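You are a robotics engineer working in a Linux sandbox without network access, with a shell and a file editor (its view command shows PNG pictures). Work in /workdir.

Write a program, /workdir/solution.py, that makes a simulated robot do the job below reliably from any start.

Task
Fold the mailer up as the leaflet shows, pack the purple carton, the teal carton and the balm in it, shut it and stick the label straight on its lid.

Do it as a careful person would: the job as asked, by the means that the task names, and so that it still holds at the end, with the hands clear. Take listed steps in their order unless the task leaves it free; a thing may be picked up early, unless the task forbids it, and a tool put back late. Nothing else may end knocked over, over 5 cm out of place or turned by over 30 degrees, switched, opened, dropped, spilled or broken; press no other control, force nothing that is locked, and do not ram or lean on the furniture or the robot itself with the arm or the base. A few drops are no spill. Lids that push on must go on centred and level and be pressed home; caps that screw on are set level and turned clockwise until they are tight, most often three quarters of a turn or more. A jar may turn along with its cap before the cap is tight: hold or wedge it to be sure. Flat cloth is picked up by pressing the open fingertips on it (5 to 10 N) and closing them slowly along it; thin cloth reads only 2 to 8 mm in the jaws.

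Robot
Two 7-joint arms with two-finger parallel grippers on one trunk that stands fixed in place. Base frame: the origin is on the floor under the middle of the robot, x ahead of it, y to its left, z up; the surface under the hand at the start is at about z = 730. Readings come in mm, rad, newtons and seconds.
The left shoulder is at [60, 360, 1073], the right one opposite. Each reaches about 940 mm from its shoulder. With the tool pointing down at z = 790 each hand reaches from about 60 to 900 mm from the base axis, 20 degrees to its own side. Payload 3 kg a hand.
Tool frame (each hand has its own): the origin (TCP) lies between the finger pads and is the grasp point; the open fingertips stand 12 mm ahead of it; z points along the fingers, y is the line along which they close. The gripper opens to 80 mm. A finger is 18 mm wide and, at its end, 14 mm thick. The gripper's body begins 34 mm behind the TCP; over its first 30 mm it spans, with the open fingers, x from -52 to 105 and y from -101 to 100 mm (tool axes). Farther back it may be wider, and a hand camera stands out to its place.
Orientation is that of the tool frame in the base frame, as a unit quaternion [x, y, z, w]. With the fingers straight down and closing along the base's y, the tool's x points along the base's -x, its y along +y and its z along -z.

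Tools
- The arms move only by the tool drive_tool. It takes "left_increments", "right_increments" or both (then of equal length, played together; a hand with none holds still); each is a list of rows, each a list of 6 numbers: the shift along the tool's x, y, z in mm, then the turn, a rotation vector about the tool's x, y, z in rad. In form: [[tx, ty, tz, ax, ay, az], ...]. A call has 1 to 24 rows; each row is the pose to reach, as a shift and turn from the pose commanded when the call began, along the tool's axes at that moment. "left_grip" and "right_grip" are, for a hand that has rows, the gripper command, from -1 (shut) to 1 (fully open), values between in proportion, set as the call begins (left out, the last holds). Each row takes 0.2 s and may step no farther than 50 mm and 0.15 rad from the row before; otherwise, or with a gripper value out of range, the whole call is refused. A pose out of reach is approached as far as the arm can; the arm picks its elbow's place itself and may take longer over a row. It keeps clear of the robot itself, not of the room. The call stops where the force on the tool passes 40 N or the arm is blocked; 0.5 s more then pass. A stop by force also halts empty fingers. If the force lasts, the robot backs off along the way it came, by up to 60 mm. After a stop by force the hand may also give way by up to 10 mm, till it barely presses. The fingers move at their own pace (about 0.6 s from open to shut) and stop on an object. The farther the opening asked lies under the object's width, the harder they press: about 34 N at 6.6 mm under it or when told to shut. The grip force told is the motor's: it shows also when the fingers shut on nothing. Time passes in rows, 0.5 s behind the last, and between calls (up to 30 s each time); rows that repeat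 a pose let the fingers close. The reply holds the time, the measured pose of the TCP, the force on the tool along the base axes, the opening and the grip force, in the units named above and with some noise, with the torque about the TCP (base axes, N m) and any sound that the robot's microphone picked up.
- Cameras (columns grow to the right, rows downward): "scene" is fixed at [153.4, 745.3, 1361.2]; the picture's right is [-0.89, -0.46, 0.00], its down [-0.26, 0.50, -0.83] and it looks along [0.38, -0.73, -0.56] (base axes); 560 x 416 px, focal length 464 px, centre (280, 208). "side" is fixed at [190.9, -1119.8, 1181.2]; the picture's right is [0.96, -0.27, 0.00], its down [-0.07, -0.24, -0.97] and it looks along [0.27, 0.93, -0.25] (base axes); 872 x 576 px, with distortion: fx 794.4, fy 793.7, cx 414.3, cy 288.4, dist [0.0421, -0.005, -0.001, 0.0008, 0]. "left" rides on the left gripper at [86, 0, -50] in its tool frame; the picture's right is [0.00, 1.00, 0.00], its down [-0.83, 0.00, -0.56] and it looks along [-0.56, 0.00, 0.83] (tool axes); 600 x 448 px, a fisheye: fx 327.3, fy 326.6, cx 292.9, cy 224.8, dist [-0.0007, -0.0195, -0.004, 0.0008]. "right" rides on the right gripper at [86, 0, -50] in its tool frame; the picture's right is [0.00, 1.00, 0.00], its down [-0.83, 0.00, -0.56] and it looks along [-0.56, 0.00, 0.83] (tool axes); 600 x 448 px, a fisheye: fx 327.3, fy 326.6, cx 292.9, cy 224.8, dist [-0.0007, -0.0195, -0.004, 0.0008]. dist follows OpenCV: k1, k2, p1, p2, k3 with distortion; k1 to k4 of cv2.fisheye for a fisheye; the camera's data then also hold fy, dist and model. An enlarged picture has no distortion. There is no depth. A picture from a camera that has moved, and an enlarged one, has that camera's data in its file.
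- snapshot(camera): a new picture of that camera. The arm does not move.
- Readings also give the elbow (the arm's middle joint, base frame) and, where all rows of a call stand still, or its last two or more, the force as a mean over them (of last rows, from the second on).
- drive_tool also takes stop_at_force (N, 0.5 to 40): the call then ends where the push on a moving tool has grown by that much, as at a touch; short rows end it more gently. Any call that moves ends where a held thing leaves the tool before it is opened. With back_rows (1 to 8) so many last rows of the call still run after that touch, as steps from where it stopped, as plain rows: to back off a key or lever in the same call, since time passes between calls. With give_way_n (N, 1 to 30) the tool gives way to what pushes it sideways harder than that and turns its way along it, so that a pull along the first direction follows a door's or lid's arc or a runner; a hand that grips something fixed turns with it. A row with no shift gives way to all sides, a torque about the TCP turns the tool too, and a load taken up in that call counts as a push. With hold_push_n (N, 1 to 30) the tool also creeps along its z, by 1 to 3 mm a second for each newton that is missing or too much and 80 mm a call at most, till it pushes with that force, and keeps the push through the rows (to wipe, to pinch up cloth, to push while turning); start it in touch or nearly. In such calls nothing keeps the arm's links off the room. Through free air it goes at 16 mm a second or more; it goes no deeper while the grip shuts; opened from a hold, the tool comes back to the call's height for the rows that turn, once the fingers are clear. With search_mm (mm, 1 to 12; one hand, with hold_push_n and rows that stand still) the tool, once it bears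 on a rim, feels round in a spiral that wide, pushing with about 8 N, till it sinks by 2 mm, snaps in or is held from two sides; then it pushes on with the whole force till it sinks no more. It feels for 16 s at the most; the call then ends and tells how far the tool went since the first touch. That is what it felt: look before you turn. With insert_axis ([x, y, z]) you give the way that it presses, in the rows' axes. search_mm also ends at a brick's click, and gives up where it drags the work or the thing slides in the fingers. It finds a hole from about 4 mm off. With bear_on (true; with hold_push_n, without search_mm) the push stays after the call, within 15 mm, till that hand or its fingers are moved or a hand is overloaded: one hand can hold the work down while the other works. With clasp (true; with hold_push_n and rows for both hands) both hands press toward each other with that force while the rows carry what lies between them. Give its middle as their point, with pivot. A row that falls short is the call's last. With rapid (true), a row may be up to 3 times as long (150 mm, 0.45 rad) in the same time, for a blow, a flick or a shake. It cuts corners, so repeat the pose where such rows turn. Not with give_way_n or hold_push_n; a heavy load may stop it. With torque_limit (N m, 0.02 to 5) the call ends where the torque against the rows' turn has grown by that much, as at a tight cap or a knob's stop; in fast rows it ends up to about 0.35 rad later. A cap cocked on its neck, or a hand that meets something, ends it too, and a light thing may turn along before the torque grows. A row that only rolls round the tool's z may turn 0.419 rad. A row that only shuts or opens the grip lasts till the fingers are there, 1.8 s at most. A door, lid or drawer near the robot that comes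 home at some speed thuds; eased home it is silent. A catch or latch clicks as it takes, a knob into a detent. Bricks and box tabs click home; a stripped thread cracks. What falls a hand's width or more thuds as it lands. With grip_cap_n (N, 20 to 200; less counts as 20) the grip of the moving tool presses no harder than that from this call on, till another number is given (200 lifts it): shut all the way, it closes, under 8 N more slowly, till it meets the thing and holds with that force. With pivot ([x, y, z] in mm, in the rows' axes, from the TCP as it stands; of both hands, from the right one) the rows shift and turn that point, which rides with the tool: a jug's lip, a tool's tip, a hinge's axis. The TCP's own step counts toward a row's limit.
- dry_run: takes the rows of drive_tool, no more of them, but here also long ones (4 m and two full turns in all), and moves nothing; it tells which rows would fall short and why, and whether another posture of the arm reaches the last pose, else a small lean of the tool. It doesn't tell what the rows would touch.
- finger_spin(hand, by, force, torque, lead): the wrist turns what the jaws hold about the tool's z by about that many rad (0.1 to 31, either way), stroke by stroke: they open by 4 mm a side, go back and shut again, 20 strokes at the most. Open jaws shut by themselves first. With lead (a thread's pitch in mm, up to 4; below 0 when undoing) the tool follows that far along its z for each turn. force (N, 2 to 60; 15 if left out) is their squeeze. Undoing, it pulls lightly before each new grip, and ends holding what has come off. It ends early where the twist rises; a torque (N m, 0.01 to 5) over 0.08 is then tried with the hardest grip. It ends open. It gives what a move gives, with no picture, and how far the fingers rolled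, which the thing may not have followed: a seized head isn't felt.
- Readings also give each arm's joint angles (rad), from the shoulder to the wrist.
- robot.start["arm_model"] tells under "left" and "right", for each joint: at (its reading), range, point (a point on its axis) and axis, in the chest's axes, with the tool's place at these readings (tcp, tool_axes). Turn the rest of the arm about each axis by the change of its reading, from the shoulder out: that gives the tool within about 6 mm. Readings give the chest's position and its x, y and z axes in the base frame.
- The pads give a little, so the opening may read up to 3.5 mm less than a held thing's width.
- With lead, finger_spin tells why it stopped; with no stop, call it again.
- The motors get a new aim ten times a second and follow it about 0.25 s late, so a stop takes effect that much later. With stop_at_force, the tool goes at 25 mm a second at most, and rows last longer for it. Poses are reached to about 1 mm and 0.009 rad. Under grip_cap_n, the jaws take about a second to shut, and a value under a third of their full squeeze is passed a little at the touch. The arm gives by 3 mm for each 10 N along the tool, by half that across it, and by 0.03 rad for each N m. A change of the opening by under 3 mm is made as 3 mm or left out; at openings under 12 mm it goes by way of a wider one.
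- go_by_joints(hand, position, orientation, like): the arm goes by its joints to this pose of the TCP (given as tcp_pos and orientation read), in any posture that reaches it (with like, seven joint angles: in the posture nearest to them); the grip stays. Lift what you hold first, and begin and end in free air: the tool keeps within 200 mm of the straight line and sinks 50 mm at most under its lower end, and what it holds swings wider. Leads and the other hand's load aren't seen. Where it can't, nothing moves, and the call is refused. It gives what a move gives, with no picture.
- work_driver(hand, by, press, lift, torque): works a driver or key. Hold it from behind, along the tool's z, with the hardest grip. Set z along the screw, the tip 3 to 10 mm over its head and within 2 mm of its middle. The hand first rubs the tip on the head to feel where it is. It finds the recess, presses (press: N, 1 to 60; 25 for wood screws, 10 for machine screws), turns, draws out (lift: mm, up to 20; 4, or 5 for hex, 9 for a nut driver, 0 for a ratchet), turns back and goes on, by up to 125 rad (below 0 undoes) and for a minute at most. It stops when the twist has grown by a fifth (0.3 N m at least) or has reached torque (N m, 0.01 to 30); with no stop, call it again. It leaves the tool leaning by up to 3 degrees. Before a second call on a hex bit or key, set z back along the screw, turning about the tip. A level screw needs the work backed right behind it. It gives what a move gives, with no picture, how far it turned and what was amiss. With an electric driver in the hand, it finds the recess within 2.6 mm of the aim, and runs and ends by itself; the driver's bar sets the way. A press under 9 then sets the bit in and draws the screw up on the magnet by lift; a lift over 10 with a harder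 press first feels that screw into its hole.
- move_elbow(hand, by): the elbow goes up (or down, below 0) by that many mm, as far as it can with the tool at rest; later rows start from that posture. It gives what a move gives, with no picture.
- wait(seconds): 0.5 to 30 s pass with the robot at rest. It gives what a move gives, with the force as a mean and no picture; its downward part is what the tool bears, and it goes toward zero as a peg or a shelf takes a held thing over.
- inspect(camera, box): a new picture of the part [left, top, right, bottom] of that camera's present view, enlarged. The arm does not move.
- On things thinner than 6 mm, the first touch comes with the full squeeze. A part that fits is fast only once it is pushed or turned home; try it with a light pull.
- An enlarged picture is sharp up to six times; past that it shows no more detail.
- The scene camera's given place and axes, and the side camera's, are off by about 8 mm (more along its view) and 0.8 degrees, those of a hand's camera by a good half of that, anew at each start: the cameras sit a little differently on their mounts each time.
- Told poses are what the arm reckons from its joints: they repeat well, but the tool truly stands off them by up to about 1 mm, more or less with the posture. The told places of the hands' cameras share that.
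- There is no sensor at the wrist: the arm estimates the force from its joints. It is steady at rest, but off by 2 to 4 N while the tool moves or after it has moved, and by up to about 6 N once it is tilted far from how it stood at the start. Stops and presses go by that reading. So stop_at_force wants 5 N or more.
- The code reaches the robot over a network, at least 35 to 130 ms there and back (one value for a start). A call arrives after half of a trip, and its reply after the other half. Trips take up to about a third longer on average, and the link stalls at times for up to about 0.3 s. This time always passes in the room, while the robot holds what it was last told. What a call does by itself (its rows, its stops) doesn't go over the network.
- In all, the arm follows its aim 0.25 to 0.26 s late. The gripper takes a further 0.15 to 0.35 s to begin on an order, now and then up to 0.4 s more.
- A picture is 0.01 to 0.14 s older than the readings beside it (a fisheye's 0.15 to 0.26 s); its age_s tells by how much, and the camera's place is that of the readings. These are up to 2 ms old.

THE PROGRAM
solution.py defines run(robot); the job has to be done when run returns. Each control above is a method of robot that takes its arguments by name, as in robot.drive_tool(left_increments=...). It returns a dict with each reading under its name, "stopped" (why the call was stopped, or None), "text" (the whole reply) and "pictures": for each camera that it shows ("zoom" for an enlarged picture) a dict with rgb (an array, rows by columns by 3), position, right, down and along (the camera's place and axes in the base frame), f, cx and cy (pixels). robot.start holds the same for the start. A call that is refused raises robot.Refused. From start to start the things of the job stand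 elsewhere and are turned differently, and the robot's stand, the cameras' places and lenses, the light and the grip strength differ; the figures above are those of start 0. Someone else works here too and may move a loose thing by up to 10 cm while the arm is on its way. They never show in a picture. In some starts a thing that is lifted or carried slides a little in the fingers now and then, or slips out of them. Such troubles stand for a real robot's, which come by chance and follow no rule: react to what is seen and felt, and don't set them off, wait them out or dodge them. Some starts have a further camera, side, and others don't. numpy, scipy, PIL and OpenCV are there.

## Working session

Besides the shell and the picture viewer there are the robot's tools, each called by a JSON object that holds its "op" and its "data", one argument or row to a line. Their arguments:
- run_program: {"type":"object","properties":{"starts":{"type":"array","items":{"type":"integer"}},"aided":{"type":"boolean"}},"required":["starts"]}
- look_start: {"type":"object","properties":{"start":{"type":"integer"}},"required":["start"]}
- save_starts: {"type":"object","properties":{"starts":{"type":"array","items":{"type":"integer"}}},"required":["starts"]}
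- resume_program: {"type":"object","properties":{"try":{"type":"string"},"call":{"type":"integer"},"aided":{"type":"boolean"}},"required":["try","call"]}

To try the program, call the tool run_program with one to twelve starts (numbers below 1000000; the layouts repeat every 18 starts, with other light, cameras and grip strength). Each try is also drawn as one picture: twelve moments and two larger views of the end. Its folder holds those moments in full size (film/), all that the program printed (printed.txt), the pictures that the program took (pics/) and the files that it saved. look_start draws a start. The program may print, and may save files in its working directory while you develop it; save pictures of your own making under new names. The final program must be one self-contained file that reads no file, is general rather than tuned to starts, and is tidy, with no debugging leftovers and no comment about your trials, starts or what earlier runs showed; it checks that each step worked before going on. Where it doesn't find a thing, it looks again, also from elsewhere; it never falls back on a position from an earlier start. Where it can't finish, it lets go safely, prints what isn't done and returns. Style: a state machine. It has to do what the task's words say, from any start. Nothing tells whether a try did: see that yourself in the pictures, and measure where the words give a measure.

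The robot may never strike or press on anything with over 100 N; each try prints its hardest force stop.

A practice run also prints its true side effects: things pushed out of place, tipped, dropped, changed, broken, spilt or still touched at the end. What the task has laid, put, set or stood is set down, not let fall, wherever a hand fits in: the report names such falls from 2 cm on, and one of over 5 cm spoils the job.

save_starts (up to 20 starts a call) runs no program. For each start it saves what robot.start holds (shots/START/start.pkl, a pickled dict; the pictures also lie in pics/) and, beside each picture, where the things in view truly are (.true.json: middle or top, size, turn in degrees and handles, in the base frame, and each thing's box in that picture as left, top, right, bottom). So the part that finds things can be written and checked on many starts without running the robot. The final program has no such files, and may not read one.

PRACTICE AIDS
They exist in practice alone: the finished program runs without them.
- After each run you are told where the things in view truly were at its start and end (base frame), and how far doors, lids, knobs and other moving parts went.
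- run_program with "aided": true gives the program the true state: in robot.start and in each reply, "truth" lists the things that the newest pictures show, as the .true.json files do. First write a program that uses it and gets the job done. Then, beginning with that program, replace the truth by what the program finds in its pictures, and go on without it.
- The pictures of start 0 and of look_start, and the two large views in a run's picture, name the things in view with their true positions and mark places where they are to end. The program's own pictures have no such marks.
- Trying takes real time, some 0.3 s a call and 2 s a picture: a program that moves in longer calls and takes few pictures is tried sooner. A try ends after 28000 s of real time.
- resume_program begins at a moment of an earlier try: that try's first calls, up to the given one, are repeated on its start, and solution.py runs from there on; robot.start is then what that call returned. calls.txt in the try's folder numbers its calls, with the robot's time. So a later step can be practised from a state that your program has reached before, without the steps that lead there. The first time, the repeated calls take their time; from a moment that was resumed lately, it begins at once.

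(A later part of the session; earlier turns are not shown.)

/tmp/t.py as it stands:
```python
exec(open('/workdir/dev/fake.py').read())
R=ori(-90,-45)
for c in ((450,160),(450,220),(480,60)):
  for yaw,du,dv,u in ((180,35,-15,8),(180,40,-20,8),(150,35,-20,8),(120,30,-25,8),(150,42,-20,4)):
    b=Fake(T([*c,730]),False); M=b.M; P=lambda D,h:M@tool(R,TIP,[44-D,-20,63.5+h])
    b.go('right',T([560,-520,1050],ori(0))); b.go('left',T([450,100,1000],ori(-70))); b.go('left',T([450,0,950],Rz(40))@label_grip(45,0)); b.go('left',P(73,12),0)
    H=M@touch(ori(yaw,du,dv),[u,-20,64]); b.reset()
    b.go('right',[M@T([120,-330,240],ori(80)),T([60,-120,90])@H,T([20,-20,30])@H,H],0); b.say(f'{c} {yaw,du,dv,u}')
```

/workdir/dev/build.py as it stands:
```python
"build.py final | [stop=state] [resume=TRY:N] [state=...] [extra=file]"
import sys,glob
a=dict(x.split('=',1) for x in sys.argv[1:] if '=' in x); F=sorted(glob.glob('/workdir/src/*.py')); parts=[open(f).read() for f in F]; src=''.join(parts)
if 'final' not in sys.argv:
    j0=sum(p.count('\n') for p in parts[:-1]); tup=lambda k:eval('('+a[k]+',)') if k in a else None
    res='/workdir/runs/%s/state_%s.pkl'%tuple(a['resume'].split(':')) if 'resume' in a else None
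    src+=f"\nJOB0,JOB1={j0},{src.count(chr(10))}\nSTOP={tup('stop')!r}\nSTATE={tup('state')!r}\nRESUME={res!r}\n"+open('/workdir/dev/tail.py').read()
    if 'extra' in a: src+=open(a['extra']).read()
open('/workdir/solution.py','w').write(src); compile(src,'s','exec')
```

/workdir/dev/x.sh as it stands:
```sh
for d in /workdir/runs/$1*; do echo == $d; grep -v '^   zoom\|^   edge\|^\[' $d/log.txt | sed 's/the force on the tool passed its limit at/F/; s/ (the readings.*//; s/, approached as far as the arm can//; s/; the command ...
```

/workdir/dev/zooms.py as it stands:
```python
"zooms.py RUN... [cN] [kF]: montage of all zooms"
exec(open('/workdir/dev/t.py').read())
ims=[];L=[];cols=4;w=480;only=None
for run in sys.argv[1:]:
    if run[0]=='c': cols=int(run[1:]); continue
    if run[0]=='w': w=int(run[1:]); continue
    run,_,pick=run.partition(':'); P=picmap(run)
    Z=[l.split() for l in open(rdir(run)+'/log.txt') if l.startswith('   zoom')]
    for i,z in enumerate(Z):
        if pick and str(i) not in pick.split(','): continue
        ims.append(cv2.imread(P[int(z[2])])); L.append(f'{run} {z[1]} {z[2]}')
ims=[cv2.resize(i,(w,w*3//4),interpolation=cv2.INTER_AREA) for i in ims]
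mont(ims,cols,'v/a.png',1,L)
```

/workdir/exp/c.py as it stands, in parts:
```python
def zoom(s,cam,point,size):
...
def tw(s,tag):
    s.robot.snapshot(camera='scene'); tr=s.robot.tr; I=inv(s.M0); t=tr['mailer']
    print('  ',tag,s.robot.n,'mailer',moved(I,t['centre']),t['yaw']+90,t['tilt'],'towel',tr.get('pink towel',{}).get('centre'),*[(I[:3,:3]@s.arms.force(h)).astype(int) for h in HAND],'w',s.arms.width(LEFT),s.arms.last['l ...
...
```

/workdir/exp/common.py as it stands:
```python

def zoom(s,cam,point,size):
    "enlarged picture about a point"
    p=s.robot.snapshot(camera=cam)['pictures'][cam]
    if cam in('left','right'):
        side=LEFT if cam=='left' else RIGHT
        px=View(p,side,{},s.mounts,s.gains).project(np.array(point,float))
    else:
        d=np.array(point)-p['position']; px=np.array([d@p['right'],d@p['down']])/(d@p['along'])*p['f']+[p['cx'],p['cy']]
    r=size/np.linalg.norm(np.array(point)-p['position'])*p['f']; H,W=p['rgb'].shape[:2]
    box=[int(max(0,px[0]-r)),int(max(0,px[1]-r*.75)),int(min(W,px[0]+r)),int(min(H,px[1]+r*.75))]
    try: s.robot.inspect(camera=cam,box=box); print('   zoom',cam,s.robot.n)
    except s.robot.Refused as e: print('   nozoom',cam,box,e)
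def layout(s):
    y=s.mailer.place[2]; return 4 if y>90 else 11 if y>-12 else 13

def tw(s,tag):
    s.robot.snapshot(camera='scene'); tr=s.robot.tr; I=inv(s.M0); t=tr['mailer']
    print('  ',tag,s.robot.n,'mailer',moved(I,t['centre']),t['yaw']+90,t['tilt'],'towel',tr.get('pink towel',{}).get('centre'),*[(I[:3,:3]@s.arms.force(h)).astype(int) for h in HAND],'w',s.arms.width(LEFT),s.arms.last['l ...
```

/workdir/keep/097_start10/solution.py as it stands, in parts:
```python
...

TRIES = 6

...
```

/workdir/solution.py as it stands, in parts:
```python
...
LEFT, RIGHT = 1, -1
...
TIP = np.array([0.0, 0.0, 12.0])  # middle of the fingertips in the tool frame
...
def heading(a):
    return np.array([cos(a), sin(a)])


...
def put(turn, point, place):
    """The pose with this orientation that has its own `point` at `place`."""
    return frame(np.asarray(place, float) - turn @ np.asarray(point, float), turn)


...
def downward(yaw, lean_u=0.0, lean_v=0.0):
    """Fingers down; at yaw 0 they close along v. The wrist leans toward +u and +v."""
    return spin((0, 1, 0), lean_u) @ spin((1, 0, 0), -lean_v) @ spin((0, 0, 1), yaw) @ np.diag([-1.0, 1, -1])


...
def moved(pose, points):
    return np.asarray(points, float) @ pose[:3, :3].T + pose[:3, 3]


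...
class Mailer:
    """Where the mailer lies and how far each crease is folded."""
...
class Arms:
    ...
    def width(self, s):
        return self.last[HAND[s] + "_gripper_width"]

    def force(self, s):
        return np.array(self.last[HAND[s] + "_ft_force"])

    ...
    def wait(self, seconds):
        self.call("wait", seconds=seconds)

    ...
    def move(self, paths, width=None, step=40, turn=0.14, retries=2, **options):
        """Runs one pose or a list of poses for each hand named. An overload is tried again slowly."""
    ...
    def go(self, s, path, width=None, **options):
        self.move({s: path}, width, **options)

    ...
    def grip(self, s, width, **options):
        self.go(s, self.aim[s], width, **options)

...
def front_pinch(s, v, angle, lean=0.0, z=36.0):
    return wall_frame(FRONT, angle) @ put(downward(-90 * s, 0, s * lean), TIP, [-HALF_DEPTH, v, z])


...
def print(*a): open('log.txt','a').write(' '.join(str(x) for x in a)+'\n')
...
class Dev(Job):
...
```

View /workdir/v/a.png

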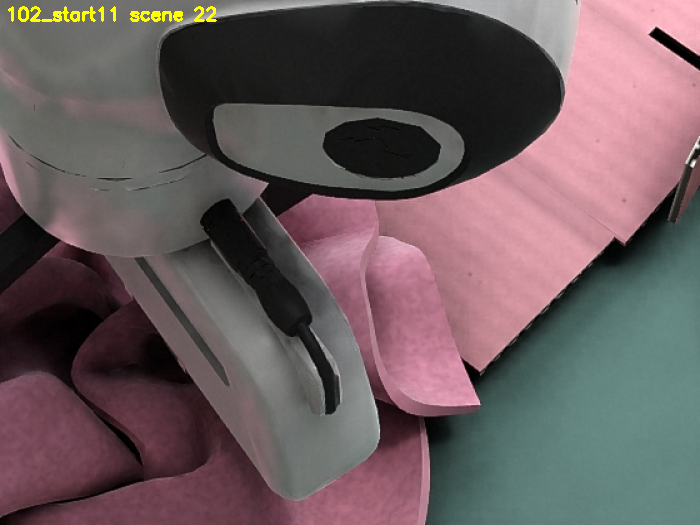

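```bash
cd /workdir && cat exp/common.py - > exp/c.py <<'E'
def exp(s):
    A=s.arms; s.mailer=Mailer(448.2,125.2,0.4,{'front':85}); M=s.M0=s.mailer.pose
    def hand(out,z,yaw=-105): return M@put(downward(yaw),TIP,[*((24,248)+out*heading(74)),z])
    A.aim[LEFT]=hand(54,14); A.aim[RIGHT]=M@front_pinch(RIGHT,-60,86,z=18); c=moved(M,[30,235,10])
    zoom(s,'left',c,70); zoom(s,'right',c,80)
    A.go(LEFT,hand(24,14),step=4); A.grip(LEFT,50); A.go(LEFT,[hand(24,80),hand(10,80,0),hand(0,80,90)],80); A.wait(.5)
    zoom(s,'left',c,70)
    A.go(LEFT,[hand(0,80,170)]); A.wait(.5)
    zoom(s,'left',c,70); zoom(s,'scene',c,90); tw(s,'end')
Dev.exp=exp
E
python dev/build.py state="'exp'" extra=exp/c.py && sed -i 's/^TRIES = 6/TRIES = 1/' solution.py && tail -8 runs/102_start11/calls.txt | cut -c1-100
```

```text
100 139.0 s drive_tool
101 140.1 s drive_tool
102 141.1 s drive_tool
103 141.2 s snapshot
104 141.3 s snapshot
105 141.4 s inspect
106 141.5 s snapshot
107 141.6 s snapshot
```

{"op": "resume_program", "data": {
  "try": "102_start11",
  "call": 102,
  "aided": true
}}

```text
start 11: the program ran to its end; ended at 158 s after 20 calls; force stops 0; side effects: mani towel was pushed out of place; swap box front is still touched; picture: runs/103_start11/film.png
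truly, at the start (base frame, mm): mailer middle [455.0, 212.0, 732.0], turned -98.0 degrees; purple carton middle [692.0, -166.0, 749.0], turned -89.0 degrees; mailer inside top [459.0, 212.0, 733.0], turned -98.0 degrees; teal carton middle [635.0, -164.0, 749.0], turned -91.0 degrees; balm middle [579.0, -163.0, 747.0], turned -94.0 degrees; label middle [354.0, -224.0, 805.0], turned -71.0 degrees; label feeder middle [389.0, -211.0, 767.0], turned -71.0 degrees; swatch stick middle [524.0, -368.0, 748.0], turned 89.0 degrees; swatch stick middle [558.0, -368.0, 748.0], turned 90.0 degrees; swatch stick middle [592.0, -368.0, 748.0], turned 91.0 degrees; goods board middle [635.0, -164.0, 733.0], turned -91.0 degrees; swatch stick middle [629.0, -368.0, 748.0], turned 89.0 degrees; stick rest middle [610.0, -370.0, 737.0], turned -90.0 degrees; swatch stick middle [663.0, -368.0, 748.0], turned 90.0 degrees; mailer back wall middle [547.0, 200.0, 732.0], turned to -0.2 degrees (shut 90.0, open 0.0); swatch stick middle [697.0, -368.0, 748.0], turned 91.0 degrees
truly, at the end (base frame, mm): mailer middle [447.0, 125.0, 735.0], turned -90.0 degrees; purple carton middle [692.0, -166.0, 749.0], turned -89.0 degrees; mailer inside top [451.0, 125.0, 736.0], turned -90.0 degrees; teal carton middle [635.0, -164.0, 749.0], turned -91.0 degrees; balm middle [579.0, -163.0, 747.0], turned -94.0 degrees; label middle [354.0, -224.0, 805.0], turned -71.0 degrees; mailer front wall middle [383.0, 124.0, 766.0], turned to 86.1 degrees (shut 90.0, open 0.0); mailer right front ear middle [379.0, 2.0, 761.0], turned to -11.3 degrees (shut 90.0, open 0.0); mailer left inner wall middle [445.0, 325.0, 740.0], turned to 0.8 degrees (shut 90.0, open 0.0); mailer right outer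 wall middle [448.0, -4.0, 732.0], turned to 1.8 degrees (shut 90.0, open 0.0); pink towel middle [490.0, 439.0, 747.0], its own corners [[539.0, 576.0, 733.0], [402.0, 443.0, 733.0], [371.0, 360.0, 740.0], [644.0, 373.0, 733.0]], 39% lying open; mailer left wall top middle [446.0, 290.0, 739.0], turned to 0.7 degrees (shut 90.0, open 0.0); mailer right wall top middle [448.0, -39.0, 732.0], turned to 0.6 degrees (shut 90.0, open 0.0); mailer left outer wall middle [446.0, 255.0, 738.0], turned to -0.7 degrees (shut 90.0, open 0.0); mailer right inner wall middle [448.0, -74.0, 732.0], turned to 0.4 degrees (shut 90.0, open 0.0); mailer left back ear middle [538.0, 248.0, 738.0], turned to 0.0 degrees (shut 90.0, open 0.0)
truly, parts that move: mailer back wall turns from 90 (shut) to 0 (open) degrees: -0.2 at the start, -0.2 to -0.2 on the way, -0.2 at the end; mailer left inner wall turns from 90 (shut) to 0 (open) degrees: 1.5 at the start, -1.1 to 1.5 on the way, 0.8 at the end; mailer right inner wall turns from 90 (shut) to 0 (open) degrees: 0.1 at the start, 0.1 to 0.4 on the way, 0.4 at the end; mailer left wall top turns from 90 (shut) to 0 (open) degrees: 1.5 at the start, -0.9 to 1.6 on the way, 0.7 at the end; mailer right front ear turns from 90 (shut) to 0 (open) degrees: -11.3 at the start, -11.3 to -11.3 on the way, -11.3 at the end; mailer right wall top turns from 90 (shut) to 0 (open) degrees: 0.1 at the start, 0.1 to 0.6 on the way, 0.6 at the end; mailer left front ear turns from 90 (shut) to 0 (open) degrees: -11.3 at the start, -11.3 to -11.3 on the way, -11.3 at the end; mailer left outer wall turns from 90 (shut) to 0 (open) degrees: 2 at the start, -5.3 to 2.1 on the way, -0.7 at the end
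```

```bash
cd /workdir && sh dev/x.sh 103 170; OFF=102 python dev/zooms.py 103_start11 c3 w640
```

```text
== /workdir/runs/103_start11
   end 18 mailer [-1.2 -0.2 5] 0 2 towel [490, 439, 747] [-1  0  1] [0 0 4] w 79.9 [-0.22, -0.28, -0.16] 293
   towel [[494, 446, 748]] [[490, 439, 747]]
END [20 157s/294]
```

View /workdir/v/a.png

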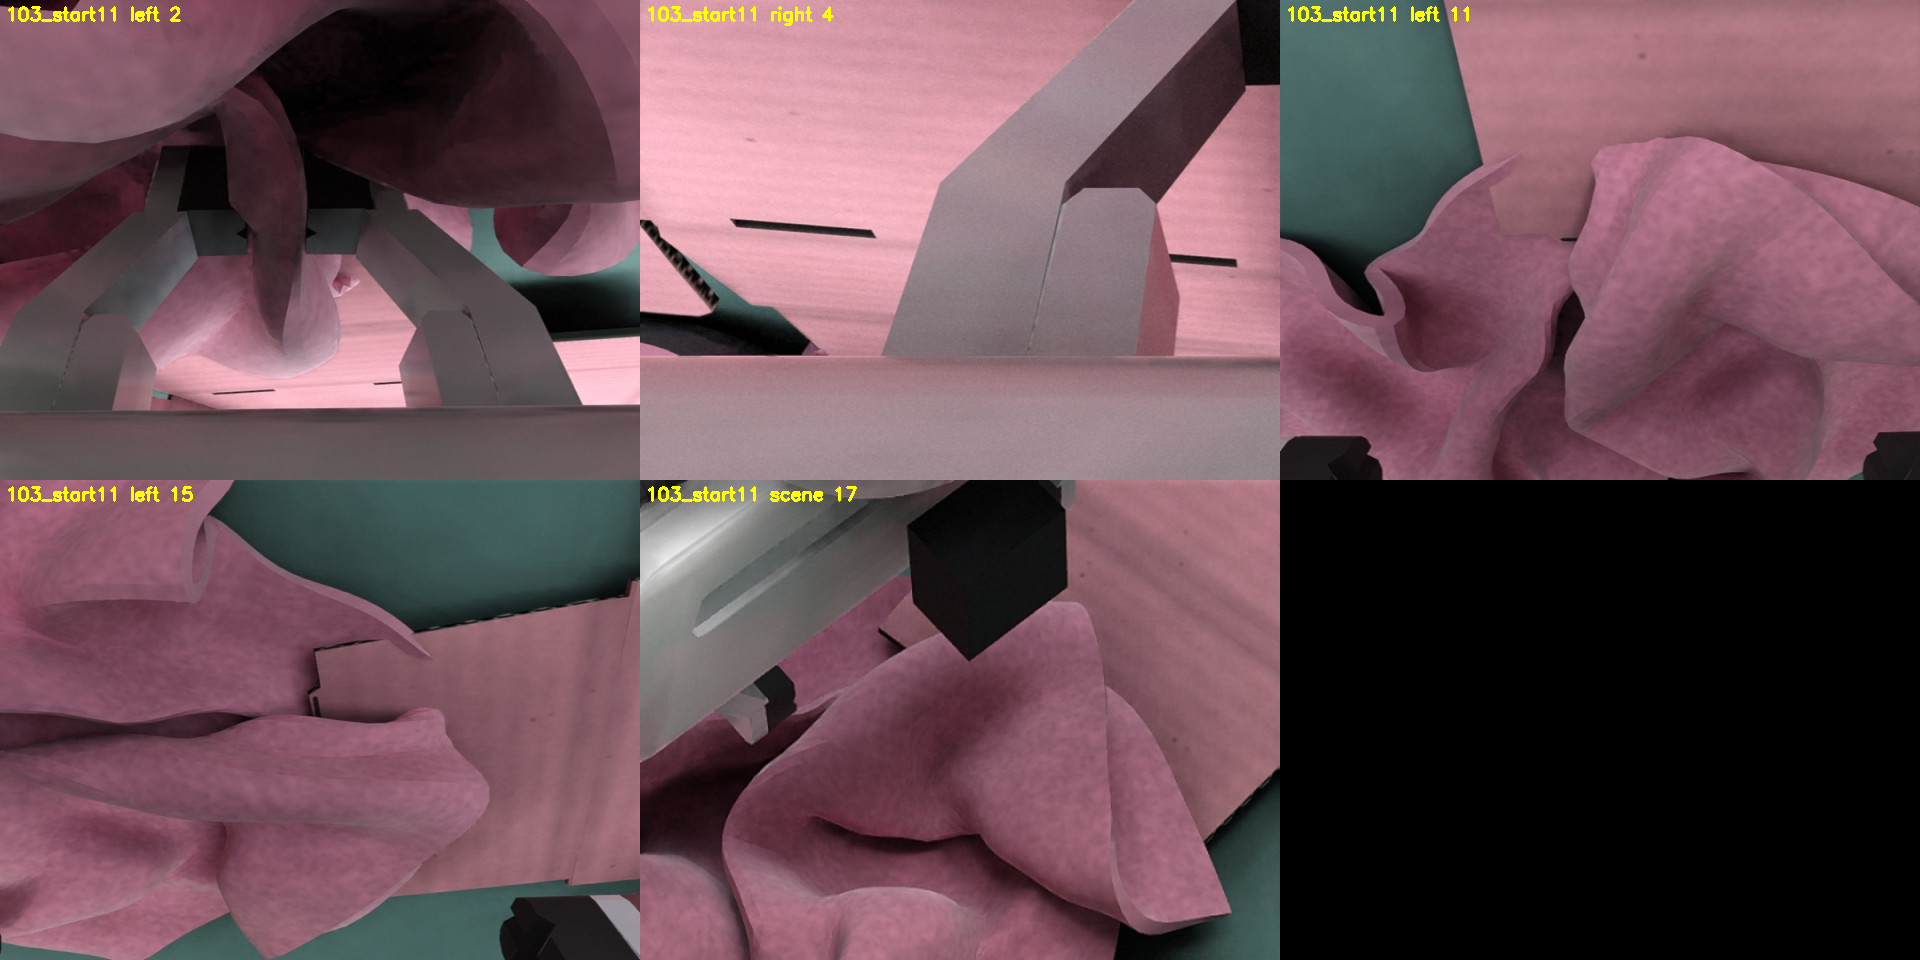

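```bash
cd /workdir && cat exp/common.py - > exp/c.py <<'E'
def exp(s):
    A=s.arms; s.mailer=Mailer(448.2,125.2,0.4,{'front':85}); M=s.M0=s.mailer.pose
    def hand(out,z=14,yaw=-105,side=0): return M@put(downward(yaw),TIP,[*((24,248)+out*heading(74)+side*heading(-16)),z])
    A.aim[LEFT]=hand(54,14); hold=A.aim[RIGHT]=M@front_pinch(RIGHT,-60,86,z=18); c=moved(M,[30,235,10])
    def show(tag): print(tag,A.force(LEFT),A.force(RIGHT),A.width(LEFT),A.width(RIGHT),A.last['left_wrist_torque'][2])
    A.wait(2); show('wait')
    out=48
    for tag,path in(('side',[dict(side=x) for x in(25,-25,25,-25,0)]),('updown',[dict(z=z) for z in(50,10,50,14)])):
        A.go(LEFT,[hand(out,**p) for p in path],step=12,retries=0); show(tag)
    for yaw in(-75,-45,-15,15,45,75):
        A.go(LEFT,hand(out,14,yaw),retries=0); show(f'twist {yaw} {out}')
        out+=int((24-np.linalg.norm(A.force(LEFT)))/0.85); out=min(out,70)
    zoom(s,'left',c,70); tw(s,'twisted')
    for k in range(3):
        try: A.go(LEFT,hand(out+60,14,75),step=20,retries=0); show('tug went through'); break
        except Trouble as e: show('tug'); A.move({LEFT:hand(out-20,14,75),RIGHT:hold},step=10); zoom(s,'left',c,70); tw(s,'tugged')
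    zoom(s,'left',c,70); tw(s,'end')
Dev.exp=exp
E
python dev/build.py state="'exp'" extra=exp/c.py && sed -i 's/^TRIES = 6/TRIES = 1/' solution.py
```

```text
(no output)
```

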